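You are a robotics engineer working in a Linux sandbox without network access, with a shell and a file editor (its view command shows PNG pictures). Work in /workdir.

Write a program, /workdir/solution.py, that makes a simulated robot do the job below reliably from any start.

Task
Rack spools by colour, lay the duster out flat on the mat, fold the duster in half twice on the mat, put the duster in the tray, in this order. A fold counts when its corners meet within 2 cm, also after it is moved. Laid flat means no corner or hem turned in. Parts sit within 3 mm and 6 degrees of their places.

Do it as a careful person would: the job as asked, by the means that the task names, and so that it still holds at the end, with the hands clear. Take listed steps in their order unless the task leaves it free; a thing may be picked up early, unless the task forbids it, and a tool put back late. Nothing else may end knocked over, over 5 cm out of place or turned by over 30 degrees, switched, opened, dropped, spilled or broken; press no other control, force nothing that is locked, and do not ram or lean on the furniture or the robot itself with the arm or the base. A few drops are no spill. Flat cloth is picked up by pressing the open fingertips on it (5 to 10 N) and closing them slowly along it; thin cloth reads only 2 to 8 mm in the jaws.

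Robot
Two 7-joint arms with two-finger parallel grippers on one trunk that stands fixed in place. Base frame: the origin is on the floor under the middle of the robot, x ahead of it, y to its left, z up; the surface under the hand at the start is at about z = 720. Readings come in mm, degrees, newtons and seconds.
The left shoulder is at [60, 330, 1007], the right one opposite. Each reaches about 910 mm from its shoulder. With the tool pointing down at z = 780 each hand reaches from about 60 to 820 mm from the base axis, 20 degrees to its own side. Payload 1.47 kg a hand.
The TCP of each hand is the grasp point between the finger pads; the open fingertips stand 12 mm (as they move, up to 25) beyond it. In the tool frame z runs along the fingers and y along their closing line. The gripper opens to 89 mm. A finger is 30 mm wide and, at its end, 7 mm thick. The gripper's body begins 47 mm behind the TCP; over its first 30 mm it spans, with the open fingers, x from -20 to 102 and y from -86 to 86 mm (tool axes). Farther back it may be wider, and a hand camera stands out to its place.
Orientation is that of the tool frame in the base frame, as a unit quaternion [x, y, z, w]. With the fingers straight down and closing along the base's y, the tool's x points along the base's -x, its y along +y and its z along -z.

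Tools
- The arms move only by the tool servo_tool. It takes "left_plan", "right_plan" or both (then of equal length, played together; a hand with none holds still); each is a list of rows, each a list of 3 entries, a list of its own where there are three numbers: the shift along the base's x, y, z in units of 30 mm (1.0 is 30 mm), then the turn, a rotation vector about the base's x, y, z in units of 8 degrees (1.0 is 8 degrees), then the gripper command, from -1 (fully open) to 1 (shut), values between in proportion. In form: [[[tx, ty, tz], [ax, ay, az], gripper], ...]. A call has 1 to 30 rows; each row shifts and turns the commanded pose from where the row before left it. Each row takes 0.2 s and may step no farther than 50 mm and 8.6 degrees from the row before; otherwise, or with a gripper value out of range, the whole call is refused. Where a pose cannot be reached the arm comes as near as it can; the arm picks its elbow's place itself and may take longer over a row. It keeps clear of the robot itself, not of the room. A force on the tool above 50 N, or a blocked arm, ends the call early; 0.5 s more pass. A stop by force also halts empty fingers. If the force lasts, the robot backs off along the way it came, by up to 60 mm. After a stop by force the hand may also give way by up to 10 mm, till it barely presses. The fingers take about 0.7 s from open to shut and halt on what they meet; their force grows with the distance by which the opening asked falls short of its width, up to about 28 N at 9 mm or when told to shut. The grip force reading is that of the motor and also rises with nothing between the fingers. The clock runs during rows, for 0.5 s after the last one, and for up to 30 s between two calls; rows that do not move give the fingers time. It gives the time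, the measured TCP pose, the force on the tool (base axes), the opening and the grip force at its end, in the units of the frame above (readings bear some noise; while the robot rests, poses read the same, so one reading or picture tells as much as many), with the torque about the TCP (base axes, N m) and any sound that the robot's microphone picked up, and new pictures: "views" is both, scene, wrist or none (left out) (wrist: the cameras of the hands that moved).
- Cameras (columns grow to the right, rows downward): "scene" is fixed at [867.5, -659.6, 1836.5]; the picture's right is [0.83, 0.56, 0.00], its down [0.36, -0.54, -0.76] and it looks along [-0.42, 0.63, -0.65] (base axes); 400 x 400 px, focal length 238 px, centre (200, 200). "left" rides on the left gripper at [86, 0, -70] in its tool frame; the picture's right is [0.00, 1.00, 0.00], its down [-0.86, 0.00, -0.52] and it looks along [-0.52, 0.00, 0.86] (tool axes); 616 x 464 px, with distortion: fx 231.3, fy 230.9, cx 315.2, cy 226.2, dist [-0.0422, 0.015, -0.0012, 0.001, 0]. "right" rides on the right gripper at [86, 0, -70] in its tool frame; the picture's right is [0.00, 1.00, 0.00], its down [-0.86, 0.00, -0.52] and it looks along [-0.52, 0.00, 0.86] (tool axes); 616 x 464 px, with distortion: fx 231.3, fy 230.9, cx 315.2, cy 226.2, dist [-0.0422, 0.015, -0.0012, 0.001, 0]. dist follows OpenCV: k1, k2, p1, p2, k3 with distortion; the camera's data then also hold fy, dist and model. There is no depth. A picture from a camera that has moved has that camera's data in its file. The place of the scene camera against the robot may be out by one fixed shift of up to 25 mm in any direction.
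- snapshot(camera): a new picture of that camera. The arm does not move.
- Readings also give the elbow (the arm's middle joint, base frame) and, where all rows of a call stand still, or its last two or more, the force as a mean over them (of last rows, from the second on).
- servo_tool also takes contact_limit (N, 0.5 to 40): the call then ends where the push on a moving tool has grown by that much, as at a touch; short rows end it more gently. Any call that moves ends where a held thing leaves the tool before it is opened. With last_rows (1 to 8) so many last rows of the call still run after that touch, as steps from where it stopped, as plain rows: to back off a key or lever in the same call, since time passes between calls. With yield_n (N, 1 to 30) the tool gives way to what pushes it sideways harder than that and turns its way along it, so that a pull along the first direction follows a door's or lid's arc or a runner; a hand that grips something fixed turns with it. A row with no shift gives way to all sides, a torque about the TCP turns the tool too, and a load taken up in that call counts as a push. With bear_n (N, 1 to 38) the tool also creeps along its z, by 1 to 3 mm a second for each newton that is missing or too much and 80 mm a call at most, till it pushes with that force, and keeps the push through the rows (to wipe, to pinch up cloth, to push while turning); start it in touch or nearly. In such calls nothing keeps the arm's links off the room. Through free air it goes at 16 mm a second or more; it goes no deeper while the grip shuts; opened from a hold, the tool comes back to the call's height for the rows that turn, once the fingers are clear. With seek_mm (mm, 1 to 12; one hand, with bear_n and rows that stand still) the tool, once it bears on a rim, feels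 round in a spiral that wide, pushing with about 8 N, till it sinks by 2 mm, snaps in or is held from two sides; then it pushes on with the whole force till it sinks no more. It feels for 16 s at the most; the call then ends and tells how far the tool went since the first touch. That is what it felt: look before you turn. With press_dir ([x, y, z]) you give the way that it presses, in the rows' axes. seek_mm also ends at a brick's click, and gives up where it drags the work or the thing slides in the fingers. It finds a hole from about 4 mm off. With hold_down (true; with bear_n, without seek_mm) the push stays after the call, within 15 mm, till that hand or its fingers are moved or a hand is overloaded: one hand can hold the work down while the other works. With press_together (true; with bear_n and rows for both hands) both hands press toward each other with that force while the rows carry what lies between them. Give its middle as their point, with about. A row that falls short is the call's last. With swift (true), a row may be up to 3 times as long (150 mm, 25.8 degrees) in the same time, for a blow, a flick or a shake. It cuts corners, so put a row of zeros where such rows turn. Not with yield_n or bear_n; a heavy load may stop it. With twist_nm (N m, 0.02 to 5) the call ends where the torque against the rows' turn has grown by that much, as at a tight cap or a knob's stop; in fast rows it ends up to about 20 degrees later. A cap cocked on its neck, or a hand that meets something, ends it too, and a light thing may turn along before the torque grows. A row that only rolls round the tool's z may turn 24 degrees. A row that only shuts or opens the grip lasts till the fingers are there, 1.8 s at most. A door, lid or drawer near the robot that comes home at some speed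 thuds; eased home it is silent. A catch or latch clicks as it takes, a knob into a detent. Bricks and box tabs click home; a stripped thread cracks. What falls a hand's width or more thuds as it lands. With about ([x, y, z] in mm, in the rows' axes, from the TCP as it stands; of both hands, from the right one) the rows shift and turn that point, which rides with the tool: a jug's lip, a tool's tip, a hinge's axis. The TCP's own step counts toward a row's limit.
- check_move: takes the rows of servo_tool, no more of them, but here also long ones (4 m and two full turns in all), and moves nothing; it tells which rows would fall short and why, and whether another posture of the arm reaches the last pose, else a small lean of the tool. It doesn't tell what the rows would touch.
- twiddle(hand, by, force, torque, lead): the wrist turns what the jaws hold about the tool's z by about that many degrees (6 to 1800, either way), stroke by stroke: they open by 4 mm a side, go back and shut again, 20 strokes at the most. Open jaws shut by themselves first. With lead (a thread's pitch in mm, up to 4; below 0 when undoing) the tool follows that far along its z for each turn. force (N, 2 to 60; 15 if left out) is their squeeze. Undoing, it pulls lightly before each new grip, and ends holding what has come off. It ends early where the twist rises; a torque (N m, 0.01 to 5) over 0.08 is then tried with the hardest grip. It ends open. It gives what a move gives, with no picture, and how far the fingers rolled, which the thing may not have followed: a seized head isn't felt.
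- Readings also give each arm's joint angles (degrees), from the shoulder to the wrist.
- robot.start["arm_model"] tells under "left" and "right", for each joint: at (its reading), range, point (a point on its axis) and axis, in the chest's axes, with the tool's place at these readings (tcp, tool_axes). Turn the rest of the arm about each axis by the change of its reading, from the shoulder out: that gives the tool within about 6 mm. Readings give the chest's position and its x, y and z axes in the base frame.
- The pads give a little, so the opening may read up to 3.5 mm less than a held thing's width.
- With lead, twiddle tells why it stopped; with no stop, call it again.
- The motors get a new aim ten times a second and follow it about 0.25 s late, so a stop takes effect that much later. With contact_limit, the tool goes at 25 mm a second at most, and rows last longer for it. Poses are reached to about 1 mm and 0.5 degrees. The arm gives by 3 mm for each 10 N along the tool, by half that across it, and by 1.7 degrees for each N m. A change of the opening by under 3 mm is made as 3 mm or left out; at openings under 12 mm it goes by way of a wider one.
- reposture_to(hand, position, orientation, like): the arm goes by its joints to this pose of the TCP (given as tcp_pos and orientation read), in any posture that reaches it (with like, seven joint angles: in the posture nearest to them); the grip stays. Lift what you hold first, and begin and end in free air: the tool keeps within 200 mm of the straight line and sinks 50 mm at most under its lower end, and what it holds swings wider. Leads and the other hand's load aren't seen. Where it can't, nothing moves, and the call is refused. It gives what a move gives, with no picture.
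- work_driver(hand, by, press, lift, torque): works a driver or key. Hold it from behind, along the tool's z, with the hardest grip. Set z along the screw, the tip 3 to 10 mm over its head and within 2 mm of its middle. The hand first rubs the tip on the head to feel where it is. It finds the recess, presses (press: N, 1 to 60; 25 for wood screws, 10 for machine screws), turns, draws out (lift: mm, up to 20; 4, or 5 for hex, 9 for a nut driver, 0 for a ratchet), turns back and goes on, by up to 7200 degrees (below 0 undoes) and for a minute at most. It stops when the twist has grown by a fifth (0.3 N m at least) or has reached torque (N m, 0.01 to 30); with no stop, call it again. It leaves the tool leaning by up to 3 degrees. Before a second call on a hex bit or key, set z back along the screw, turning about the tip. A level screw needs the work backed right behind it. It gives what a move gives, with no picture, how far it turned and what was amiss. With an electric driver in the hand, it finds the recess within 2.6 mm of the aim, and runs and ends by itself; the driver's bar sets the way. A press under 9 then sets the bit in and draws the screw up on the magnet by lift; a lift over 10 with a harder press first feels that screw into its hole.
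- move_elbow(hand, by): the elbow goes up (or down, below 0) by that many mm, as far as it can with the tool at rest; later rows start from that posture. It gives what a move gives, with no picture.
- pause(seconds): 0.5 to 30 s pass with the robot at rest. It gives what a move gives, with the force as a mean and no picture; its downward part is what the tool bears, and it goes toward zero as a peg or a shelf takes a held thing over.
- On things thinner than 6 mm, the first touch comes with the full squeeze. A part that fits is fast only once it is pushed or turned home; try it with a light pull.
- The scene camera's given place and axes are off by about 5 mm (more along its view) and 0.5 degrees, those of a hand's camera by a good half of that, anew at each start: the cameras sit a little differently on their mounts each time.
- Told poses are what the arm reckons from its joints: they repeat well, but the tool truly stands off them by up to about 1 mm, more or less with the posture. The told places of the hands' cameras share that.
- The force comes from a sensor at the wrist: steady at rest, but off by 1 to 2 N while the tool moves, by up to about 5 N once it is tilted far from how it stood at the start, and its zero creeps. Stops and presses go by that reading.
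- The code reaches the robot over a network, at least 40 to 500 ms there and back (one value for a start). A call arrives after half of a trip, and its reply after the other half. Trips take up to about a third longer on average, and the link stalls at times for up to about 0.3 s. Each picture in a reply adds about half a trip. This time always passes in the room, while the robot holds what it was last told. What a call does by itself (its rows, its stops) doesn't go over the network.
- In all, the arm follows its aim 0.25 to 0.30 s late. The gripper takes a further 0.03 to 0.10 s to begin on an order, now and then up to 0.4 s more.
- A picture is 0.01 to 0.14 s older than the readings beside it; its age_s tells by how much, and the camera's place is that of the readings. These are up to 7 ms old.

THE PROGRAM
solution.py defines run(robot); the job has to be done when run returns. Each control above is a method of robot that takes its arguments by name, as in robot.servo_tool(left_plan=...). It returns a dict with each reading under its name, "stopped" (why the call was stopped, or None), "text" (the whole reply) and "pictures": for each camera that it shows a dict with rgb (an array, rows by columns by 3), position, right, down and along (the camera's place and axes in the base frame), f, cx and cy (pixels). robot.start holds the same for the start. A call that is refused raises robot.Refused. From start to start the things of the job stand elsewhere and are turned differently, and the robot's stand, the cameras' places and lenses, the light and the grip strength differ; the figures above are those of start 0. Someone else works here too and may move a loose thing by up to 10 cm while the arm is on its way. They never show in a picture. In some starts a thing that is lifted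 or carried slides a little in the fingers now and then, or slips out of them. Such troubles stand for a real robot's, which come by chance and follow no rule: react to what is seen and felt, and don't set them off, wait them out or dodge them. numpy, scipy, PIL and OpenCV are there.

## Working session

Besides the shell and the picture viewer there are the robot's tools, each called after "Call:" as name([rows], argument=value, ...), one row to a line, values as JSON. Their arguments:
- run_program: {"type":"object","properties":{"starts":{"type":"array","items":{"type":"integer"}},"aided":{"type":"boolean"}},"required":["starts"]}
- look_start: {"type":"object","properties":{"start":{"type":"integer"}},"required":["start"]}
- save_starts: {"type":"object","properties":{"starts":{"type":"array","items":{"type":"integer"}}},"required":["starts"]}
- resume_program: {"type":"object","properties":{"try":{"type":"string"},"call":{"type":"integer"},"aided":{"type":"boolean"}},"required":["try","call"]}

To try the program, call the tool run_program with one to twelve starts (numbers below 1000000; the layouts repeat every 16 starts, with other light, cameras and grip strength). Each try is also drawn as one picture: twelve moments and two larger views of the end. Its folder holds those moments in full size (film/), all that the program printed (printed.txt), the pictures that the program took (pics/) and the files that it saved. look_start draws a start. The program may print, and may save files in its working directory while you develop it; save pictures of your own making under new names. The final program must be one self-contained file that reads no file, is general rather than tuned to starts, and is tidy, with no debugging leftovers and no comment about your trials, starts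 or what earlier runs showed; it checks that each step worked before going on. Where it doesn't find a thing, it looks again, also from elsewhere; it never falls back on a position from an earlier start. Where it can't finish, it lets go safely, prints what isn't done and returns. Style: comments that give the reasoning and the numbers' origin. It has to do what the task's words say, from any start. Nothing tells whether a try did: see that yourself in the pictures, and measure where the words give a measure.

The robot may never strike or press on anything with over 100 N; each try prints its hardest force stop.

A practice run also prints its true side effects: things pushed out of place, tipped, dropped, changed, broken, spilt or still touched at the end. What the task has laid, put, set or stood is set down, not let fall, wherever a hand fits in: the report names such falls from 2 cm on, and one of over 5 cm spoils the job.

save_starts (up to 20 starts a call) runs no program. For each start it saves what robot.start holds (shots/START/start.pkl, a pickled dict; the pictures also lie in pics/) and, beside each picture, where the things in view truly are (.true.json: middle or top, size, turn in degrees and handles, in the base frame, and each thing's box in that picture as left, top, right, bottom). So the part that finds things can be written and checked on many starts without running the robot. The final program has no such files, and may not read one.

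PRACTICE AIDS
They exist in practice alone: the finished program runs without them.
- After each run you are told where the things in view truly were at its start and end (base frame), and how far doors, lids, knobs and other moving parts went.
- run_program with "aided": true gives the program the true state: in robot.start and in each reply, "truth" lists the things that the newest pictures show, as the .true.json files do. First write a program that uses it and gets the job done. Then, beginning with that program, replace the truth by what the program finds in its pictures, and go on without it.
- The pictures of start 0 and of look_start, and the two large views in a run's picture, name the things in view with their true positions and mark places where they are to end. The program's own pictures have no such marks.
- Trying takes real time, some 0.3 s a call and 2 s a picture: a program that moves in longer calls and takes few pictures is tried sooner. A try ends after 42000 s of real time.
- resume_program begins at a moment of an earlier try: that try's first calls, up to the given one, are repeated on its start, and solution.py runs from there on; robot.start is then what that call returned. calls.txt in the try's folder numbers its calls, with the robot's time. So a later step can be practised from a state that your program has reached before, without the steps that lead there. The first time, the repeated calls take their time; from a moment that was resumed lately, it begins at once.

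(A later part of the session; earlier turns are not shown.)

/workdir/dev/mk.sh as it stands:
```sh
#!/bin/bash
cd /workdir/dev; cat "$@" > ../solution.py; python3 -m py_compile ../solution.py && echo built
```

```bash
cd /workdir; tail -14 runs/096_start49/log.txt | cut -c1-420; python3 dev/fo.py 096 | grep -v pinch
```

```text
[152 t=441] sides [292. 276. 293. 272.] dent 2 gaps [5. 4. 1. 3.] lifts [14. -1.  1. -2.] angles [137, 114, 96, 113] off [ -2. -15.] fault 7.8
[152 t=441] pair 0up2
[157 t=451] drag | r [426, -96, 749] y-46 l-0,0 F[0.3, 1.4, 2.1] g0.0 | l [698, 145, 748] y130 l-0,0 F[-3.3, 0.3, 4.1] g0.0
[162 t=465] LOOK smooth 4 area 80.6 open 1.0 top 739 [[405,-116,739],[698,-121,724],[705,153,727],[407,157,724]]
[162 t=465] sides [292. 274. 294. 275.] dent 3 gaps [5. 3. 0. 4.] lifts [11. -2.  1. -2.] angles [135, 118, 107, 112] off [ -3. -15.] fault 5.2
[162 t=465] pair 13
[167 t=475] drag | r [693, -116, 748] y-135 l0,0 F[-2.5, 1.3, 2.8] g0.0 | l [413, 145, 749] y40 l0,-0 F[0.5, 0.4, 0.5] g0.0
[170 t=484] LOOK smooth 5 area 80.9 open 1.0 top 738 [[407,-118,738],[701,-122,724],[705,153,726],[406,156,724]]
[170 t=484] sides [293. 274. 294. 275.] dent 2 gaps [4. 3. 1. 4.] lifts [10. -2.  1. -3.] angles [127, 118, 110, 111] off [ -3. -14.] fault 4.2
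[170 t=484] pair 0up3
   ! 175 stopped in row 1 (left hand): the force on the tool changed by as much as was asked; the commanded pose now lies on the row's line, as far along as the tool got
[175 t=494] drag | r [428, -96, 749] y-45 l0,0 F[-1.0, -0.4, 0.8] g0.0 | l [418, 147, 749] y40 l0,-0 F[-0.2, -0.1, 1.6] g0.0
   ! 177 stopped in row 4 (left hand): the force on the tool passed its limit at 74 N (the readings are from after the stop); the commanded pose is now the measured one
[177 t=499] TROUBLE stopped in row 4 (left hand): the force on the tool passed its limit at 74 N (the readings are from after the stop); the commanded pose is now the measured one | l [418, 147, 749] y40 l0,-0 F[-0.9, -0.6, 1.2] g0.0 | r [410, -122, 748] y-45 l0,0 F[-0.8, 0.2, 0.4] g0.0
s50 @137 FLAT [0, 1, 2, 3] sides [291. 274. 292. 271.] diag [403. 396.] z [ 7 13  1  9] top 13 turn -1.5
    @146 fold 1 FL-NL [  7   5 -13] FR-NR [ 4  1 -2] NL [520  91 737] NR [ 520 -181  726]
       [146 t=332] width 270 depth 152 right 150
    @153 packet 1.03 33 [[6,-14,3],[9,19,3],[2,-5,0]] top 20 at [ 524 -180  724]
       [153 t=355] layers [5. 0.] over [-3.8  1.6]
      X  the corners do not meet 
s52 @86 FLAT [0, 1, 2, 3] sides [294. 276. 296. 275.] diag [400. 407.] z [10  1  1  4] top 10 turn -4.3
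    @95 fold 1 FL-NL [3 0 0] FR-NR [7 1 0] NL [371 193 724] NR [369 -81 724]
       [95 t=242] width 271 depth 152 right 150
    @102 packet 1.06 14 [[-2,-9,11],[-2,-3,5],[-3,-4,0]] top 19 at [376 -80 724]
       [102 t=265] layers [0. 0.] over [4.1 0.5]
    @120 packet 1.05 12 [[2,4,11],[2,3,5],[-2,0,0]] top 16 at [571 275 725]
       [120 t=305] layers [2. 4.] over [1.6 5.5]
    @133 packet 1.05 9 [[1,3,8],[2,3,4],[-2,0,0]] top 15 at [569 270 725]
       [133 t=328] layers [2. 2.] over [2.3 5.8]
s52 @270 FLAT [1, 2, 3, 0] sides [275. 296. 277. 298.] diag [408. 402.] z [1 1 3 7] top 7 turn 1.0
    @279 fold 1 FL-NL [5 3 0] FR-NR [ 6  2 -3] NL [366 203 724] NR [370 -92 727]
       [279 t=689] width 291 depth 142 right 140
    @286 packet 1.07 16 [[3,-11,4],[7,-14,5],[1,-7,0]] top 19 at [376 -90 724]
       [286 t=712] layers [4. 0.] over [7.5 1.1]
      X  the corners do not meet 
s53 @84 FLAT [0, 1, 2, 3] sides [291. 271. 296. 273.] diag [390. 410.] z [14  1  1  2] top 14 turn -0.4
    @93 fold 1 FL-NL [10  0  0] FR-NR [ 5 -1  0] NL [466 245 724] NR [469 -31 724]
       [93 t=247] width 269 depth 152 right 147
    @100 packet 1.04 15 [[4,4,14],[4,3,8],[-1,-1,1]] top 15 at [474 -32 724]
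       [100 t=269] layers [0. 2.] over [-0.2  5.3]
    @118 packet 1.01 20 [[7,11,15],[8,8,10],[2,-1,0]] top 17 at [656 326 725]
       [118 t=315] layers [7. 8.] over [0.8 6.4]
    @131 packet 1.01 18 [[7,9,14],[7,7,9],[1,-1,0]] top 16 at [651 315 725]
       [131 t=339] layers [7. 7.] over [1.5 6.7]
    @144 packet 1.01 17 [[7,8,13],[7,7,9],[1,-2,0]] top 16 at [646 305 725]
       [144 t=363] layers [7. 7.] over [1.4 6.7]
      X  the duster does not come flat 
s56 @95 FLAT [0, 3, 2, 1] sides [271. 292. 274. 294.] diag [393. 408.] z [8 7 1 5] top 8 turn 3.2
    @104 fold 1 FL-NL [12  1 -8] FR-NR [  2  -1 -11] NL [472 203 732] NR [480 -90 735]
       [104 t=304] width 291 depth 140 right 134
    @111 packet 1.00 17 [[1,8,12],[0,11,1],[5,-4,1]] top 16 at [482 -91 724]
       [111 t=329] layers [10.  0.] over [ 0.6 -1.5]
    @124 packet 1.01 15 [[1,4,8],[0,10,1],[5,-4,0]] top 16 at [482 -91 724]
       [124 t=358] layers [0. 0.] over [-0.2 -1.5]
    @142 packet 0.97 12 [[-1,3,8],[1,2,2],[2,-6,0]] top 21 at [677 274 725]
       [142 t=407] layers [13.  0.] over [ 2.9 -0.8]
    @155 packet 1.00 12 [[-1,2,7],[0,1,1],[2,-7,0]] top 18 at [680 260 725]
       [155 t=436] layers [13.  0.] over [3.9 0.8]
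    @168 packet 1.00 9 [[-1,2,8],[0,1,1],[2,-2,0]] top 18 at [682 246 725]
       [168 t=466] layers [4. 0.] over [1.3 0.9]
      X  the duster does not come flat 
s58 @86 FLAT [0, 1, 2, 3] sides [299. 275. 296. 274.] diag [404. 406.] z [1 1 1 1] top 5 turn -1.1
    @95 fold 1 FL-NL [6 1 0] FR-NR [ 6  3 -2] NL [467  47 725] NR [ 466 -229  730]
       [95 t=239] width 273 depth 152 right 148
    @102 packet 1.10 22 [[4,-13,2],[16,-15,3],[-3,-4,1]] top 21 at [ 472 -227  725]
       [102 t=261] layers [0. 5.] over [5.3 9.1]
    @120 packet 1.08 33 [[15,-5,-1],[32,-5,3],[3,-3,1]] top 25 at [666 125 729]
       [120 t=300] layers [ 2. 13.] over [ 7.2 14.1]
    @133 packet 1.08 32 [[15,-4,0],[31,-5,3],[3,-2,1]] top 25 at [656 115 728]
       [133 t=323] layers [ 2. 14.] over [ 7.  13.9]
    @146 packet 1.07 32 [[16,-5,0],[31,-6,3],[3,-2,1]] top 25 at [643 108 728]
       [146 t=346] layers [ 2. 14.] over [ 6.9 14.9]
      X  the corners do not meet 
s58 @282 FLAT [2, 3, 0, 1] sides [297. 277. 297. 275.] diag [405. 406.] z [1 1 1 1] top 6 turn -0.8
    @291 fold 1 FL-NL [1 1 0] FR-NR [ 6  5 -5] NL [473  45 724] NR [ 469 -229  731]
       [291 t=686] width 272 depth 151 right 149
    @298 packet 1.07 14 [[-4,-11,7],[-1,-8,6],[-1,-7,0]] top 19 at [ 475 -226  724]
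       [298 t=709] layers [0. 0.] over [5.5 1.5]
    @316 packet 1.04 12 [[6,0,8],[8,-3,9],[1,-3,0]] top 15 at [663 130 726]
       [316 t=748] layers [2. 4.] over [3.7 4.4]
    @329 packet 1.04 12 [[4,-1,9],[6,-4,9],[0,-3,1]] top 15 at [662 126 725]
       [329 t=772] layers [2. 0.] over [3.8 3.4]
s59 @155 FLAT [3, 0, 1, 2] sides [278. 298. 275. 296.] diag [403. 408.] z [1 3 1 1] top 7 turn -0.4
    @164 fold 1 FL-NL [18 -1 -2] FR-NR [5 2 0] NL [417 206 726] NR [421 -92 726]
       [164 t=468] width 293 depth 141 right 139
    @171 packet 1.07 15 [[2,-5,2],[4,-14,2],[-3,-3,0]] top 18 at [426 -90 724]
       [171 t=491] layers [0. 2.] over [6.6 1.9]
    @189 packet 1.05 17 [[16,-2,4],[14,-9,3],[2,0,1]] top 20 at [606 277 725]
       [189 t=538] layers [7. 0.] over [7.3 8.3]
    @202 packet 1.05 16 [[15,-2,3],[14,-8,3],[3,0,1]] top 20 at [608 269 725]
       [202 t=563] layers [ 7. 17.] over [7.2 7.7]
    @215 packet 1.06 17 [[15,-3,3],[14,-9,3],[2,-1,1]] top 19 at [591 259 725]
       [215 t=589] layers [ 5. 17.] over [ 5.2 10.4]
      X  the corners do not meet 
s60 @79 FLAT [0, 1, 2, 3] sides [296. 278. 296. 273.] diag [402. 407.] z [1 1 2 5] top 7 turn -1.1
    @88 fold 1 FL-NL [7 1 0] FR-NR [ 3  5 -5] NL [471 148 724] NR [ 469 -128  729]
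       [88 t=247] width 272 depth 148 right 147
    @95 packet 1.05 11 [[-1,-11,3],[-2,-8,2],[4,-9,1]] top 16 at [ 472 -123  724]
       [95 t=272] layers [0. 0.] over [3.6 1.3]
    @113 packet 1.05 7 [[4,-3,3],[3,-6,2],[6,-4,1]] top 16 at [645 238 725]
       [113 t=319] layers [2. 0.] over [4.1 3.1]
    @126 packet 1.05 7 [[3,-3,3],[2,-6,2],[6,-4,1]] top 15 at [646 235 725]
       [126 t=345] layers [2. 0.] over [4.8 2.6]
      X  the duster slipped 
s63 @93 FLAT [0, 1, 2, 3] sides [297. 275. 296. 274.] diag [399. 409.] z [8 1 6 1] top 8 turn -0.5
    @102 fold 1 FL-NL [4 2 0] FR-NR [  6  -6 -11] NL [373 146 724] NR [ 373 -120  735]
       [102 t=244] width 262 depth 151 right 141
    @109 packet 1.08 25 [[16,-16,11],[10,-7,9],[-2,-1,5]] top 20 at [ 379 -126  724]
       [109 t=267] layers [0. 9.] over [ 3.3 11.8]
      X  the corners do not meet 
```

```bash
cd /workdir; for f in $(grep -l "passed its limit" runs/0[6-9]*/log.txt); do echo "== $f"; grep -B2 "^   !.*passed its limit" $f | cut -c1-170; done; echo; grep -c "changed by as much" runs/096*/log.txt runs/090*/log.txt | tr '\n' ' '; sed -n '170,178p' runs/096_start49/calls.txt | cut -c1-250
```

```text
== runs/071_start10/log.txt
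[24 t=69] tip [ 479. -209.] angle 59 length 371
   ! 28 stopped in row 1 (right hand): the held thing left the tool; the commanded pose is now the measured one
   ! 29 stops so far: 1, the hardest at 50 N stopped in row 1 (right hand): the force on the tool passed its limit at 50 N (the readings are from after the stop); the com
== runs/081_start6/log.txt
[49 t=137] drawn area 36.2 open 0.48 top 747 [[416,467,743],[589,255,732],[426,66,724],[580,302,740]]
[49 t=137] advance 40
   ! 51 stopped in row 2 (right hand): the force on the tool passed its limit at 63 N (the readings are from after the stop); the commanded pose is now the measured one
== runs/087_start7/log.txt
[73 t=185] sides [287. 232. 286. 254.] dent 65 at [-80. 105.] off [-13.   7.] fault 64.6
[73 t=185] pair (1, 3)
   ! 76 stopped in row 5 (right hand): the force on the tool passed its limit at 54 N (the readings are from after the stop); the commanded pose is now the measured one
== runs/096_start49/log.txt
   ! 175 stopped in row 1 (left hand): the force on the tool changed by as much as was asked; the commanded pose now lies on the row's line, as far along as the tool got
[175 t=494] drag | r [428, -96, 749] y-45 l0,0 F[-1.0, -0.4, 0.8] g0.0 | l [418, 147, 749] y40 l0,-0 F[-0.2, -0.1, 1.6] g0.0
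   ! 177 stopped in row 4 (left hand): the force on the tool passed its limit at 74 N (the readings are from after the stop); the commanded pose is now the measured one

runs/096_start49/log.txt:4 runs/096_start50/log.txt:6 runs/096_start52/log.txt:5 runs/096_start53/log.txt:6 runs/096_start54/log.txt:4 runs/096_start56/log.txt:5 runs/096_start57/log.txt:1 runs/096_start58/log.txt:4 runs/096_start59/log.txt:7 runs/096_start60/log.txt:3 runs/096_start62/log.txt:0 runs/096_start63/log.txt:8 runs/090_start44/log.txt:20 runs/090_start45/log.txt:8 runs/090_start46/log.txt:19 runs/090_start47/log.txt:8 runs/090_start48/log.txt:14 runs/090_start49/log.txt:22 runs/090_start50/log.txt:17 runs/090_start51/log.txt:9 runs/090_start52/log.txt:17 runs/090_start53/log.txt:22 runs/090_start54/log.txt:8 runs/090_start55/log.txt:10 170 484.0 s servo_tool
171 487.4 s servo_tool
172 488.9 s servo_tool
173 490.9 s servo_tool
174 492.6 s servo_tool
175 493.7 s servo_tool
176 497.1 s servo_tool
177 498.8 s servo_tool
178 501.9 s servo_tool
```

```bash
cd /workdir; grep -n "trail\|tip \|pinch\|span" runs/096_start62/log.txt runs/096_start57/log.txt | cut -c5-190 | head -50; grep -A14 "triangle" runs/096_start54/log.txt | head -22 | cut -c1-230
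```

```text
/096_start62/log.txt:6:[21 t=59] pinch w40 | l [541, 412, 746] y211 l0,-0 F[-0.9, 1.0, 7.1] g1.6
/096_start62/log.txt:13:[45 t=114] pinch w40 | l [419, -128, 751] y67 l-0,-0 F[-2.9, 1.2, 8.3] g5.6
/096_start62/log.txt:14:[52 t=143] trail area 15.9 open 0.22 top 764 [[499,-10,740],[515,164,721],[553,225,728],[512,21,729]]
/096_start62/log.txt:15:[52 t=143] tip [497.  -2.] angle 74 length 212
/096_start62/log.txt:16:[60 t=167] pinch w40 | l [497, 18, 749] y88 l-0,-0 F[-1.3, -0.1, 5.7] g3.2
/096_start62/log.txt:17:[67 t=197] trail area 19.2 open 0.28 top 761 [[529,220,758],[474,9,724],[491,25,724],[528,198,728]]
/096_start62/log.txt:18:[67 t=197] tip [556. -56.] angle 114 length 266
/096_start62/log.txt:19:[75 t=219] pinch w40 | l [547, -38, 751] y113 l0,-0 F[-0.5, 0.1, 6.9] g2.3
/096_start62/log.txt:20:[82 t=251] trail area 22.7 open 0.3 top 759 [[619,-27,734],[552,167,721],[556,195,722],[596,-59,732]]
/096_start62/log.txt:21:[82 t=251] tip [598. -56.] angle 85 length 273
/096_start62/log.txt:22:[90 t=272] pinch w40 | l [593, -37, 749] y104 l-0,0 F[-2.0, -0.2, 6.9] g3.2
/096_start62/log.txt:23:[97 t=304] trail area 23.6 open 0.31 top 755 [[527,205,739],[494,-6,724],[495,22,730],[517,227,721]]
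/096_start62/log.txt:24:[97 t=304] tip [529. -71.] angle 106 length 279
/096_start62/log.txt:25:[105 t=325] pinch w40 | l [521, -54, 750] y110 l-0,-0 F[-1.9, -2.0, 7.7] g3.6
/096_start62/log.txt:26:[112 t=358] trail area 21.0 open 0.28 top 760 [[506,-56,740],[577,199,723],[507,149,721],[516,-62,724]]
/096_start62/log.txt:27:[112 t=358] tip [513. -60.] angle 103 length 268
/096_start62/log.txt:28:[120 t=379] pinch w40 | l [512, -40, 749] y89 l0,-0 F[-1.7, 1.2, 8.5] g2.9
/096_start62/log.txt:29:[127 t=413] trail area 18.3 open 0.26 top 765 [[527,231,738],[470,73,723],[498,-5,728],[535,211,721]]
/096_start62/log.txt:30:[127 t=413] tip [457. -16.] angle 93 length 235
/096_start62/log.txt:31:[135 t=435] pinch w40 | l [462, 4, 750] y77 l0,-0 F[-1.8, 1.1, 8.0] g2.3
/096_start57/log.txt:6:[21 t=58] pinch w40 | l [491, 403, 746] y242 l0,0 F[0.0, -0.9, 7.2] g1.6
/096_start57/log.txt:7:[27 t=81] trail area 28.0 open 0.35 top 756 [[528,281,733],[494,3,733],[545,-85,726],[465,25,724]]
/096_start57/log.txt:8:[27 t=81] tip [544. -82.] angle 103 length 340
/096_start57/log.txt:9:[32 t=91] pinch w56 | r [539, -59, 749] y-74 l0,0 F[-1.0, -1.4, 8.1] g2.9
/096_start57/log.txt:12:[35 t=99] span 371
/096_start57/log.txt:13:[44 t=133] trail area 22.6 open 0.25 top 797 [[544,-132,728],[497,-159,725],[554,-261,743],[463,-143,724]]
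/096_start57/log.txt:14:[44 t=133] tip [ 501. -289.] angle 126 length 548
/096_start57/log.txt:21:[69 t=190] pinch w40 | l [604, -140, 750] y155 l2,-1 F[-0.8, 0.2, 7.9] g1.9
/096_start57/log.txt:22:[75 t=215] trail area 19.5 open 0.24 top 767 [[473,118,724],[529,205,723],[523,85,742],[531,48,724]]
/096_start57/log.txt:23:[75 t=215] tip [530.  50.] angle 103 length 207
/096_start57/log.txt:24:[83 t=236] pinch w40 | l [524, 70, 748] y107 l0,0 F[-1.2, 1.1, 6.7] g3.2
/096_start57/log.txt:25:[90 t=265] trail area 24.1 open 0.33 top 766 [[561,123,723],[488,76,724],[529,248,740],[536,275,721]]
/096_start57/log.txt:26:[90 t=265] tip [468.  15.] angle 111 length 251
/096_start57/log.txt:27:[98 t=286] pinch w40 | l [481, 30, 749] y51 l-0,0 F[-3.1, 2.9, 8.2] g2.6
/096_start57/log.txt:28:[105 t=315] trail area 26.4 open 0.33 top 761 [[498,182,736],[483,208,721],[518,34,736],[528,-2,724]]
/096_start57/log.txt:29:[105 t=315] tip [532.   1.] angle 115 length 257
/096_start57/log.txt:30:[113 t=337] pinch w40 | l [537, 21, 749] y79 l0,-0 F[-0.1, 1.0, 6.7] g1.6
[41 t=118] triangle area 34.5 open 0.47 top 746 [[416,463,746],[554,246,727],[365,62,735],[559,266,742]]
[46 t=128] drag | r [547, 312, 751] y-0 l18,24 F[-0.9, -0.8, -0.2] g0.0
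[48 t=131] drawn area 39.0 open 0.53 top 746 [[416,463,746],[567,253,724],[421,65,732],[586,296,743]]
[48 t=131] advance 40
[53 t=140] drag | r [537, 304, 752] y-0 l14,19 F[-1.2, -0.7, 0.5] g0.0
[55 t=145] drawn area 36.7 open 0.49 top 757 [[416,463,746],[580,269,728],[458,82,728],[576,324,732]]
[55 t=145] advance 45
[60 t=160] pinch w48 | r [537, 303, 752] y-83 l-4,38 F[-2.0, -3.9, 5.9] g3.2
   ! 62 stopped in row 8 (right hand): the force on the tool changed by as much as was asked; the commanded pose now lies on the row's line, as far along as the tool got
[62 t=166] taut | l [487, 386, 1069] y224 l60,-3 F[0.4, -1.8, -0.1] g2.0 | r [500, 177, 1041] y-84 l2,45 F[-0.6, 0.7, -0.3] g3.2
[66 t=177] hanging open 0.17 top 1076 [[500,392,1076],[522,164,1010],[509,81,828],[522,201,1015]]
   joints [11, -41, -26, 164, -21, -4, 47] [46, 18, -5, 96, 50, 43, -84]
[72 t=194] unpinch | l [687, 371, 748] y224 l3,-0 F[-0.3, -0.6, 3.9] g49.9 | r [604, 220, 822] y-129 l24,9 F[-0.9, -0.2, -0.5] g29.9
[76 t=204] LOOK smooth 0 area 23.0 open 0.35 top 761 [[708,380,744],[620,172,751],[469,62,726],[625,220,761]]
[76 t=204] TROUBLE the duster does not come flat | l [610, 406, 1020] y155 l-0,-0 F[0.7, 0.1, 0.4] g88.7 | r [610, 96, 1019] y-155 l8,6 F[-1.1, -0.3, -0.4] g88.7
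--
[110 t=300] triangle area 34.1 open 0.46 top 756 [[417,442,756],[543,233,723],[367,56,733],[540,278,744]]
[115 t=309] drag | r [532, 296, 752] y-0 l13,18 F[-0.7, -0.6, -0.3] g0.0
[117 t=313] drawn area 38.9 open 0.51 top 756 [[417,442,756],[543,234,723],[452,64,726],[582,312,741]]
[117 t=313] advance 49
[122 t=323] drag | r [520, 290, 751] y-0 l10,14 F[-1.4, -1.1, 2.2] g0.0
[124 t=327] drawn area 35.4 open 0.47 top 765 [[417,442,756],[550,242,723],[483,96,727],[585,312,736]]
```

```bash
cd /workdir; sed -n 1,30p dev/top.py; ls runs/096_start62/*right.png | head -12; ls runs/096_start57/*right.png | head -6
```

```text
exec(open('/workdir/dev/off.py').read())
# top.py cols scale files : top views around the mat
cols,sc=int(sys.argv[1]),float(sys.argv[2])
T=[]
for f in files(sys.argv[3:]):
    v=load(f); d=tr(v,'duster'); m=mat_of(os.path.dirname(f))
    pl=Plan(m+V(0,25),(230,245),724,sc); im=pl.draw(v)[0]
    s=os.path.dirname(f).split('start')[-1]+' '+os.path.basename(f)[1:4]
    if d:
        d=d[0]
        for i,c in enumerate(d['own_corners']): mark(im,pl,v.on_plane(v.pixels(c),724)[0],txt=f'{i}')
        s+=f" {d['lies_open']} t{d['top_z']-723:.0f}"
    cv2.putText(im,s,(3,im.shape[0]-6),0,.45,(255,255,255),1)
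    T.append(im)
show(T,cols)
runs/096_start62/p002_right.png
runs/096_start62/p003_right.png
runs/096_start62/p004_right.png
runs/096_start62/p052_right.png
runs/096_start62/p067_right.png
runs/096_start62/p082_right.png
runs/096_start62/p097_right.png
runs/096_start62/p112_right.png
runs/096_start62/p127_right.png
runs/096_start57/p002_right.png
runs/096_start57/p003_right.png
runs/096_start57/p004_right.png
runs/096_start57/p027_right.png
runs/096_start57/p044_right.png
runs/096_start57/p075_right.png
```

```bash
cd /workdir; ls; ls src dev; wc -l src/*; cat mk.sh
```

```text
__pycache__
dev
mk.sh
pics
runs
shots
solution.py
src
start0
dev:
a_core_081.py
b1.py
b_see_090.py
base.py
c_cloth_056.py
c_cloth_065.py
c_cloth_070.py
c_cloth_071.py
c_cloth_072.py
c_cloth_081.py
c_cloth_085.py
c_cloth_086.py
c_cloth_087.py
c_cloth_088.py
c_cloth_089.py
c_cloth_090.py
cr.py
crop.py
e1.py
e13.py
e14.py
e15.py
e16.py
e17.py
e18.py
e19.py
e2.py
e20.py
e21.py
e22.py
e3.py
e4.py
e5.py
e6.py
e7.py
e8.py
e9.py
first.py
fo.py
k.sh
km.py
kv.py
lg.sh
mk.sh
mont.py
off.py
ol.py
prim.py
r.sh
res.sh
res2.sh
seq.sh
sm.py
t1.py
t2.py
t3.py
t4.py
t5.py
t6.py
t7.py
t8.py
t9.py
top.py
tray.py
v
vis.py
wc.py
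wide.py
x
zoom.py

src:
_res.py
a_core.py
b_see.py
c_bench.py
c_cloth.py
d_spool.py
r1.py
r2.py
r3.py
r4.py
r5.py
r6.py
r7.py
r9.py
z_dev.py
   32 src/_res.py
  229 src/a_core.py
  200 src/b_see.py
  127 src/c_bench.py
  544 src/c_cloth.py
  399 src/d_spool.py
   14 src/r1.py
   24 src/r2.py
   27 src/r3.py
   30 src/r4.py
   24 src/r5.py
   28 src/r6.py
   13 src/r7.py
   22 src/r9.py
   77 src/z_dev.py
 1790 total
#!/bin/bash
cd /workdir/src; cat a_core.py b_see.py $(ls c_*.py d_*.py e_*.py 2>/dev/null) z_dev.py "$@" > ../solution.py; python3 -m py_compile ../solution.py && echo built
```

```bash
cd /workdir; cat src/a_core.py src/b_see.py
```

```text
from collections import namedtuple
from contextlib import suppress
from itertools import combinations

import numpy as np
import cv2
from scipy.optimize import least_squares, linear_sum_assignment
from scipy.spatial.transform import Rotation as Rot

L, R = HANDS = ("left", "right")
SIDE = {L: 1.0, R: -1.0}
OTHER = {L: R, R: L}
SHOULDER = {L: np.array([60.0, 330.0, 1007.0]), R: np.array([60.0, -330.0, 1007.0])}
DOWN = Rot.from_quat([0, 1, 0, 0])
OPEN = 89.0
TABLE_Z = 720.0
MAT_Z = 723.0
SQUARE = np.array([[-1.0, -1.0], [1.0, -1.0], [1.0, 1.0], [-1.0, 1.0]])


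class Trouble(Exception):
    """A step did not work out; the caller lets go, looks again and decides anew."""


def V(*a):
    return np.array(a, float)


def norm(v):
    return float(np.linalg.norm(v))


def unit(v):
    return np.asarray(v, float) / (norm(v) + 1e-12)


def perp(v):
    return V(-v[1], v[0])


def heading(v):
    return float(np.degrees(np.arctan2(v[1], v[0])))


def direction(deg):
    return V(np.cos(np.radians(deg)), np.sin(np.radians(deg)))


def wrap(deg):
    return (deg + 180) % 360 - 180


def attitude(yaw, lean=(0, 0)):
    """Tool orientation. yaw: the heading the hand camera looks to. lean: the way (xy) and degrees the fingertips swing out."""
    return Rot.from_rotvec([lean[1], -lean[0], 0], degrees=True) * Rot.from_euler("z", yaw, degrees=True) * DOWN


def azimuth(h, p):
    return heading(np.asarray(p[:2]) - SHOULDER[h][:2])


def wind(h, yaw, p):
    """The yaw's value within the one turn that the last joint allows; its stop lies where the camera faces the shoulder."""
    return azimuth(h, p) + (yaw - azimuth(h, p)) % 360 - (0 if h == L else 360)


def yaw_room(h, yaw, p):
    """Degrees left between this (wound) yaw and the last joint's nearer stop."""
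    rel = (yaw - azimuth(h, p)) * SIDE[h]
    return min(rel, 360 - rel) - 5


def stretch_of(h, p, lean):
    """Shoulder to wrist, mm. The wrist lies 247 mm up the tool and 76 mm toward the shoulder; 648 is the arm's full stretch."""
    z = attitude(0, lean).apply([0, 0, 1])
    w = np.asarray(p, float) - 247 * z - SHOULDER[h]
    return norm(w - 76 * unit(w - (w @ z) * z))


def lean_for(h, p, along=None, base=(0, 0), limit=628):
    """The least outward lean (only along the given line, if any) that brings p within reach."""
    out = unit(np.asarray(p[:2], float) - SHOULDER[h][:2])
    if along is not None:
        out = along * np.sign(along @ out)
    for a in range(0, 81, 2):
        lean = base + out * a
        if stretch_of(h, p, lean) <= limit:
            break
    return lean


def tip_length(w):
    """How far the fingertips stand beyond the TCP; the linkage swings them forward as they shut."""
    return float(np.interp(w, [0, 36, 50, 70, 84, 89], [26, 25, 23.5, 19.7, 15, 12]))


def tips_at(xy, z, yaw, lean, w):
    """The aim that puts the middle of the fingertips over xy and their lowest edge at z."""
    ax = attitude(yaw, lean).as_matrix()
    tip = ax[:, 2] * tip_length(w)
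    low = abs(ax[2, 0]) * 15 + abs(ax[2, 1]) * (w / 2 + 7)
    return dict(p=V(xy[0] - tip[0], xy[1] - tip[1], z + low - tip[2]), yaw=yaw, lean=V(*lean), w=w)


def apart(a, b):
    """The room between two hands (place, yaw, lean), each taken as two balls: its body and its camera."""
    a, b = (pose[:3] + attitude(pose[3], pose[4:6]).apply([[0, 0, -60], [75, 0, -60]]) for pose in (a, b))
    return (np.linalg.norm(a[:, None] - b, axis=2) - np.add.outer((60, 30), (60, 30))).min()


class Arms:
    """Moves the hands through lists of aims, and keeps the newest readings and pictures."""

    def __init__(self, robot):
        self.robot = robot
        self.last = robot.pause(seconds=0.5)
        self.pictures = dict(robot.start["pictures"])
        self.mount = {h: np.zeros(6) for h in HANDS}
        self.asked = {h: 0.0 if self.gap(h) < 12 else self.gap(h) for h in HANDS}
        self.rack = None

    def view(self, h):
        return View(self.pictures[h], self.mount[h])

    def pos(self, h):
        return V(*self.last[h + "_tcp_pos"])

    def rot(self, h):
        return Rot.from_quat(self.last[h + "_orientation"])

    def gap(self, h):
        return self.last[h + "_grip_width"]

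    def force(self, h):
        return V(*self.last[h + "_ft_force"])

    def tips(self, h):
        return self.pos(h) + self.rot(h).apply([0, 0, tip_length(self.gap(h))])

    def yaw_lean(self, h):
        z = self.rot(h).apply([0, 0, 1])
        lean = unit(z[:2]) * np.degrees(np.arccos(np.clip(-z[2], -1, 1)))
        yaw = heading((attitude(0, lean) * DOWN.inv()).inv().apply(self.rot(h).apply([-1, 0, 0])))
        by_joint = azimuth(h, self.pos(h)) + (180 + self.last[h + "_joint angles"][6]) * SIDE[h]
        return by_joint + wrap(yaw - by_joint), lean

    def call(self, name, **kw):
        reply = getattr(self.robot, name)(**kw)
        self.pictures.update(reply.get("pictures") or {})
        if name not in ("snapshot", "check_move"):
            self.last = reply
        return reply

    def room(self, p, yaw, lean, w):
        """How far a hand's body stays above the height of the tray's rim, and all of the hand from the filled rack."""
        if self.rack is None:
            return 99.0
        rail = [[x, y * (55 + 0.35 * w), -47] for x in (-20, 20) for y in (-1, 1)]
        camera = [[x, y, z] for x in (60, 102) for y in (-20, 20) for z in (-47, -90)]
        tips = [[x, y * (w / 2 + 7), tip_length(w)] for x in (-15, 15) for y in (-1, 1)]
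        pts = p + attitude(yaw, lean).apply(rail + camera + tips)
        a, b = self.rack
        foot = a + np.outer(np.clip((pts - a) @ unit(b - a), 0, norm(b - a)), unit(b - a))
        aside = np.linalg.norm((pts - foot)[:, :2], axis=1)
        return min(pts[:-4, 2].min() - TRAY_RIM_Z, np.maximum(aside - 30, pts[:, 2] - a[2]).min())

    def rows(self, legs, step, turn):
        """A leg maps hands to aims: p (place), z (height), d (shift), yaw, lean, w (opening); "rows" and "step" slow it."""
        path = {h: [np.r_[self.pos(h), self.yaw_lean(h)[0], self.yaw_lean(h)[1], self.asked[h]]] for h in HANDS}
        for leg in legs:
            goal, n = {}, leg.get("rows", 1)
            for h in HANDS:
                g, aim = path[h][-1].copy(), leg.get(h, {})
                g[:3] = aim.get("p", g[:3]) + aim.get("d", 0)
                g[2], g[3], g[4:6], g[6] = aim.get("z", g[2]), aim.get("yaw", g[3]), aim.get("lean", g[4:6]), aim.get("w", g[6])
                e = g - path[h][-1]
                n = max(n, int(np.ceil(norm(e[:3]) / leg.get("step", step))), int(np.ceil((abs(e[3]) + norm(e[4:6])) / turn)))
                goal[h] = g
            for h in HANDS:
                path[h] += list(np.linspace(path[h][-1], goal[h], n + 1)[1:])
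        rows = {h: [] for h in HANDS if any(h in leg for leg in legs)}
        for h in rows:
            rooms = [min(self.room(a[:3], a[3], a[4:6], a[6]), apart(a, b)) for a, b in zip(path[h], path[OTHER[h]])]
            if min(rooms) < 8: log("   ~ room", _state["n"] + 2, h, round(rooms[0]), round(min(rooms)), path[h][np.argmin(rooms)].round().tolist())  # dev
            if min(rooms) < min(rooms[0], 1) - 1:
                raise Trouble("a hand has no room for its move")
            for a, b in zip(path[h], path[h][1:]):
                spin = (attitude(b[3], b[4:6]) * attitude(a[3], a[4:6]).inv()).as_rotvec(degrees=True)
                rows[h].append([((b - a)[:3] / 30).tolist(), (spin / 8).tolist(), float(np.clip(1 - 2 * b[6] / OPEN, -1, 1))])
        return rows

    def move(self, *legs, step=40.0, turn=8.0, views="none", may_stop=False, **options):
        """Plays the legs. A stop or a pose out of reach raises Trouble, unless a stop is what the move is for."""
        rows = self.rows(legs, step, turn)
        total = len(next(iter(rows.values())))
        for i in range(0, total, 30):
            plan = {h + "_plan": rows[h][i:i + 30] for h in rows}
            reply = self.call("servo_tool", views=views if i + 30 >= total else "none", **plan, **options)
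            short = "out of reach" in reply["text"]
            for h in rows:
                self.asked[h] = (1 - plan[h + "_plan"][-1][2]) * OPEN / 2
                if (short or reply["stopped"]) and abs(self.asked[h] - self.gap(h)) > 8 and self.asked[h] > 0:
                    self.asked[h] = self.gap(h) if self.gap(h) > 12 else 0.0
            if short or (reply["stopped"] and not may_stop):
                raise Trouble(reply["stopped"] or "out of reach")
            if reply["stopped"]:
                break
        return reply

    def travel(self, *legs, **options):
        """A quick move through free air; the still row at its end stops it from cutting the corner."""
        return self.move(*legs, {h: {} for h in HANDS if any(h in leg for leg in legs)}, step=100, turn=22, swift=True, **options)

    def tidy(self, h):
        """In high, free air: puts right an elbow that has drifted aside or a wrist that has turned over; either would soon meet a joint's stop."""
        joints, p = self.last[h + "_joint angles"], self.pos(h)
        if abs(joints[2]) > 60 or abs(joints[4]) > 75:
            like = [-SIDE[h] * azimuth(h, p), 10, 0, 100, 0, 75, wrap((self.yaw_lean(h)[0] - azimuth(h, p)) * SIDE[h] - 180)]
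            with suppress(self.robot.Refused):
                self.call("reposture_to", hand=h, position=p.tolist(), orientation=self.rot(h).as_quat().tolist(), like=like)
            log("   tidy", h, joints, self.last[h + "_joint angles"])  # dev

    def withdraw(self):
        """Opens both hands and lifts them clear, as far as they get."""
        for h in HANDS:
            with suppress(Trouble):
                self.move({h: dict(w=max(self.gap(h), 40))}, {h: dict(z=max(self.pos(h)[2], 930), lean=lean_for(h, V(*self.pos(h)[:2], 930)))})
            if self.pos(h)[2] > 880:
                self.tidy(h)


def level(xy, z):
    xy = np.asarray(xy, float)
    return np.concatenate([xy, np.full(xy.shape[:-1] + (1,), z)], -1)


class View:
    """One picture with its camera: maps between pixels and the base frame."""

    def __init__(self, pic, mount=(0, 0, 0, 0, 0, 0)):
        """mount: how far the camera sits off its told place, in its own axes: three shifts (mm), three turns (degrees)."""
        self.rgb = np.asarray(pic["rgb"])
        told = np.array([pic["right"], pic["down"], pic["along"]], float)
        self.eye = V(*pic["position"]) + V(*mount[:3]) @ told
        self.axes = Rot.from_rotvec(mount[3:], degrees=True).as_matrix().T @ told
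        self.K = np.array([[pic["f"], 0, pic["cx"] - 0.5], [0, pic.get("fy", pic["f"]), pic["cy"] - 0.5], [0, 0, 1.0]])
        self.dist = np.array(pic.get("dist", np.zeros(5)), float)

    def pixels(self, pts):
        q = (np.asarray(pts, float) - self.eye) @ self.axes.T
        depth = np.maximum(q[..., 2], 1e-6)
        x, y = q[..., 0] / depth, q[..., 1] / depth
        outside = x * x + y * y > 4.0
        x, y = np.where(outside, 3.0, x), np.where(outside, 3.0, y)
        r2 = x * x + y * y
        k1, k2, p1, p2, k3 = self.dist
        k = 1 + r2 * (k1 + r2 * (k2 + r2 * k3))
        u = x * k + 2 * p1 * x * y + p2 * (r2 + 2 * x * x)
        v = y * k + p1 * (r2 + 2 * y * y) + 2 * p2 * x * y
        return np.stack([self.K[0, 0] * u + self.K[0, 2], self.K[1, 1] * v + self.K[1, 2]], -1)

    def rays(self, px):
        n = cv2.undistortPointsIter(np.asarray(px, float).reshape(-1, 1, 2), self.K, self.dist, None, None, (3, 20, 1e-9)).reshape(-1, 2)
        return np.c_[n, np.ones(len(n))] @ self.axes

    def on_plane(self, px, z):
        d = self.rays(px)
        return self.eye + d * ((z - self.eye[2]) / d[:, 2])[:, None]

    def sample(self, pts):
        """The colours at these points of the room (an array of rows by columns by 3), and which of them the picture shows."""
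        px = self.pixels(pts).astype(np.float32)
        return cv2.remap(self.rgb, px, None, cv2.INTER_CUBIC), cv2.remap(self.clear(), px, None, cv2.INTER_LINEAR) == 255

    def clear(self):
        """Pixels that the hand's own open fingers and body leave free."""
        v, u = np.indices(self.rgb.shape[:2])
        du, dv = abs(u - self.K[0, 2]), v - self.K[1, 2]
        return ((dv < 35) | ((du < 66) & (dv < 170))).astype(np.uint8) * 255


class Plan:
    """A grid on a level z, rows along x and columns along y, onto which pictures are redrawn as seen from straight above."""

    def __init__(self, centre, half, z, scale=1.0):
        half = np.broadcast_to(half, 2)
        self.z, self.scale = z, scale
        self.origin = np.asarray(centre[:2], float) - half
        self.xy = np.stack(np.meshgrid(*[self.origin[i] + scale * np.arange(int(2 * half[i] / scale) + 1) for i in (0, 1)], indexing="ij"), -1)

    def draw(self, view):
        """The picture on this grid, and where it shows anything."""
        return view.sample(level(self.xy, self.z))

    def mm(self, col_row):
        return self.origin + self.scale * np.asarray(col_row, float)[..., ::-1]

    def cell(self, xy):
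        return ((np.asarray(xy, float)[..., :2] - self.origin) / self.scale)[..., ::-1]


def yellowness(rgb):
    c = rgb.astype(np.float32) + 4
    return (c[..., 0] + c[..., 1] - 2 * c[..., 2]) / c.sum(-1)


def largest(mask):
    n, label, stats, _ = cv2.connectedComponentsWithStats(mask.astype(np.uint8))
    return label == 1 + np.argmax(stats[1:, 4]) if n > 1 else mask


class Outline:
    """The duster's shape on the table, from one or two pictures."""

    def __init__(self, views, mat, z=724.5):
        self.views, self.shapes = views, []
        self.plan = plan = Plan(mat[:2] + V(0, 170), (320, 440), z)
        on_mat = abs(plan.xy - mat[:2]).max(-1) < 176
        for view in views:
            rgb, clear = plan.draw(view)
            soft = cv2.GaussianBlur(rgb, (0, 0), 1.0)
            yellow = yellowness(soft)
            sheen = cv2.erode(((yellow > 0.28) | (on_mat & (yellow > 0.05))).astype(np.uint8), np.ones((5, 5))) > 0
            self.shapes.append((clear & ((yellow > 0.28) | sheen) & (soft[..., 1] > 0.62 * soft[..., 0]), clear))
        votes, seen = np.sum(self.shapes, 0)
        mask = cv2.morphologyEx(((votes == seen) & (seen > 0)).astype(np.uint8), cv2.MORPH_OPEN, np.ones((3, 3)))
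        rims = cv2.findContours(mask, cv2.RETR_EXTERNAL, cv2.CHAIN_APPROX_NONE)[0]
        if not rims or max(map(cv2.contourArea, rims)) < 3000:
            raise Trouble("the duster is not in view")
        rim = max(rims, key=cv2.contourArea)
        self.mask = cv2.drawContours(np.zeros_like(mask), [rim], -1, 1, -1)
        self.area = float(self.mask.sum())
        self.whole = not np.any(cv2.dilate(self.mask, np.ones((7, 7))) & (seen == 0))
        self.centre = plan.xy[self.mask > 0].mean(0)
        self.depth = cv2.distanceTransform(self.mask, cv2.DIST_L2, 5)
        self.rim = plan.mm(rim[:, 0])
        self.polygon = plan.mm(cv2.approxPolyDP(rim, 6.0, True)[:, 0])
        if cv2.contourArea(self.polygon.astype(np.float32), True) < 0:
            self.polygon = self.polygon[::-1]

    def inside(self, xy):
        """How far a point lies within the outline, 0 if outside."""
        c, r = np.round(self.plan.cell(xy)).astype(int)
        return float(self.depth[r, c]) if 0 <= r < self.depth.shape[0] and 0 <= c < self.depth.shape[1] else 0.0

    def wedge(self, tip, radius=40):
        """The way into the cloth from a point of the rim, and the angle that the cloth fills there."""
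        pts = self.plan.xy[self.mask > 0]
        near = pts[np.linalg.norm(pts - tip, axis=1) < radius]
        return unit(near.mean(0) - tip), len(near) / (np.pi * radius ** 2) * 360

    def corners(self):
        """The four rim points that span the most: near right, far right, far left, near left."""
        hull = cv2.approxPolyDP(cv2.convexHull(self.rim.astype(np.float32)), 1.5, True)[:, 0].astype(float)
        quads = hull[np.array(list(combinations(range(len(hull)), 4)))]
        d1, d2 = quads[:, 2] - quads[:, 0], quads[:, 3] - quads[:, 1]
        quad = quads[np.argmax(abs(d1[:, 0] * d2[:, 1] - d1[:, 1] * d2[:, 0]))]
        quad = quad[np.argsort([heading(c - quad.mean(0)) for c in quad])]
        return np.roll(quad, -np.argmax([np.sum(np.roll(quad, -k, 0) * SQUARE) for k in range(4)]), 0)

    def tips(self):
        """The same four corners of a nearly open duster, also where one only peeps out from a pleat: the sharp bends near the diagonals."""
        disc = cv2.getStructuringElement(cv2.MORPH_ELLIPSE, (33, 33)).astype(np.float32)
        col, row = self.plan.cell(self.rim).round().astype(int).T
        angle = cv2.filter2D(self.mask.astype(np.float32), -1, disc * 360 / disc.sum())[row, col]
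        box = cv2.boxPoints(cv2.minAreaRect(self.rim.astype(np.float32)))
        rim, ways = self.rim - box.mean(0), [unit(max(box - box.mean(0), key=lambda c: c @ way)) for way in SQUARE]
        return np.array([self.rim[np.argmin(angle + 2 * abs(rim @ perp(u)) - rim @ u)] for u in ways])

    def best_corner(self, cost=lambda c: 0):
        """The rim point most like a true corner: square close up and farther in, and standing well out. With the way in from it."""
        def fault(c):
            return abs(self.wedge(c, 12)[1] - 100) + abs(self.wedge(c, 26)[1] - 90) - 0.25 * norm(c - self.centre) + cost(c)
        tip = min(map(self.sharpen, self.polygon), key=fault)
        return tip, self.wedge(tip, 26)[0]

    def sharpen(self, rough):
        """The very tip of the bend near this point of the rim."""
        inward = self.wedge(rough, 26)[0]
        return min(self.rim[np.linalg.norm(self.rim - rough, axis=1) < 10], key=lambda c: c @ inward)

    def frame(self):
        """Where the straight lines along the four sides cross, how far the rim stays from each crossing, and the deepest dent in a side."""
        quad, lines, dent = self.corners(), [], 0.0
        for a, b in zip(quad, np.roll(quad, -1, 0)):
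            i, j = sorted(np.linalg.norm(self.rim - c, axis=1).argmin() for c in (a, b))
            arc = min(self.rim[i:j], np.r_[self.rim[j:], self.rim[:i]], key=len)
            u = unit(b - a)
            along, inward = ((arc - a) @ np.c_[u, perp(u)]).T
            side = keep = (along > 12) & (along < norm(b - a) - 12)
            if side.sum() < 20:
                raise Trouble("the duster has no four sides")
            for _ in range(4):
                line = np.polyfit(along[keep], inward[keep], 1)
                off = inward - np.polyval(line, along)
                keep = side & (off < np.percentile(off[side], 60) + 0.5)
            lines.append((a + perp(u) * line[1], u + perp(u) * line[0]))
            dent = max(dent, off[side].max())
        quad = np.array([p + d * np.linalg.solve(np.c_[d, -e], q - p)[0] for (p, d), (q, e) in zip(lines, np.roll(lines, 1, 0))])
        return quad, np.linalg.norm(self.rim - quad[:, None], axis=2).min(1), dent

    def lift(self, tip):
        """How high a tip stands: the more slantwise from within a camera sees it, the farther out it appears."""
        out, near = unit(tip - self.centre), np.linalg.norm(self.plan.xy - tip, axis=2) < 30
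        sights = [((tip - view.eye[:2]) @ out / (view.eye[2] - self.plan.z), np.sort(self.plan.xy[shape & near] @ out)[-4])
                  for view, (shape, clear) in zip(self.views, self.shapes) if clear[near].all() and shape[near].sum() > 4]
        return np.polyfit(*np.transpose(sights), 1)[0] if len(sights) > 1 else 0.0

    def layers(self):
        """For a folded duster, on the two sides that meet at its near right corner: how far the top ends short, and the width across."""
        tip, found = self.corners()[0], []
        for end, sign in zip(self.corners()[[1, 3]], (1, -1)):
            u = unit(end - tip)
            along, across = (self.rim - tip) @ u, (self.rim - tip) @ perp(u)
            near = (along > 15) & (along < 75) & (abs(across) < 20)
            slope, shift = np.polyfit(along[near], across[near], 1)
            p, u = tip + perp(u) * shift, unit(u + perp(u) * slope)
            inward, steps = perp(u) * sign, []
            along, across = np.arange(15, 61.0)[:, None, None], np.arange(40.0)[:, None]
            for slope in np.arange(-0.2, 0.11, 0.05):
                xy = p + along * u + (across + slope * along) * inward
                grey = self.views[0].sample(level(xy, self.plan.z + 1))[0][..., :2].mean((0, 2))
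                beyond = np.r_[grey[8:], [grey[-1]] * 4]
                rise = (grey[4:] - grey[:-4] - 0.5 * (beyond - grey[4:]).clip(0)) / grey[4:]
                steps += [(r, at) for r, at in zip(rise, across[2:-2, 0]) if at + slope * 60 > 6]
            rise, at = max(steps)
            depth = (self.rim[abs((self.rim - p) @ u - 35) < 10] - p) @ inward
            found.append((at if rise > 0.028 else 0.0, np.median(depth[depth > 70]) - np.median(depth[depth < 70])))
        return np.array(found).T
```

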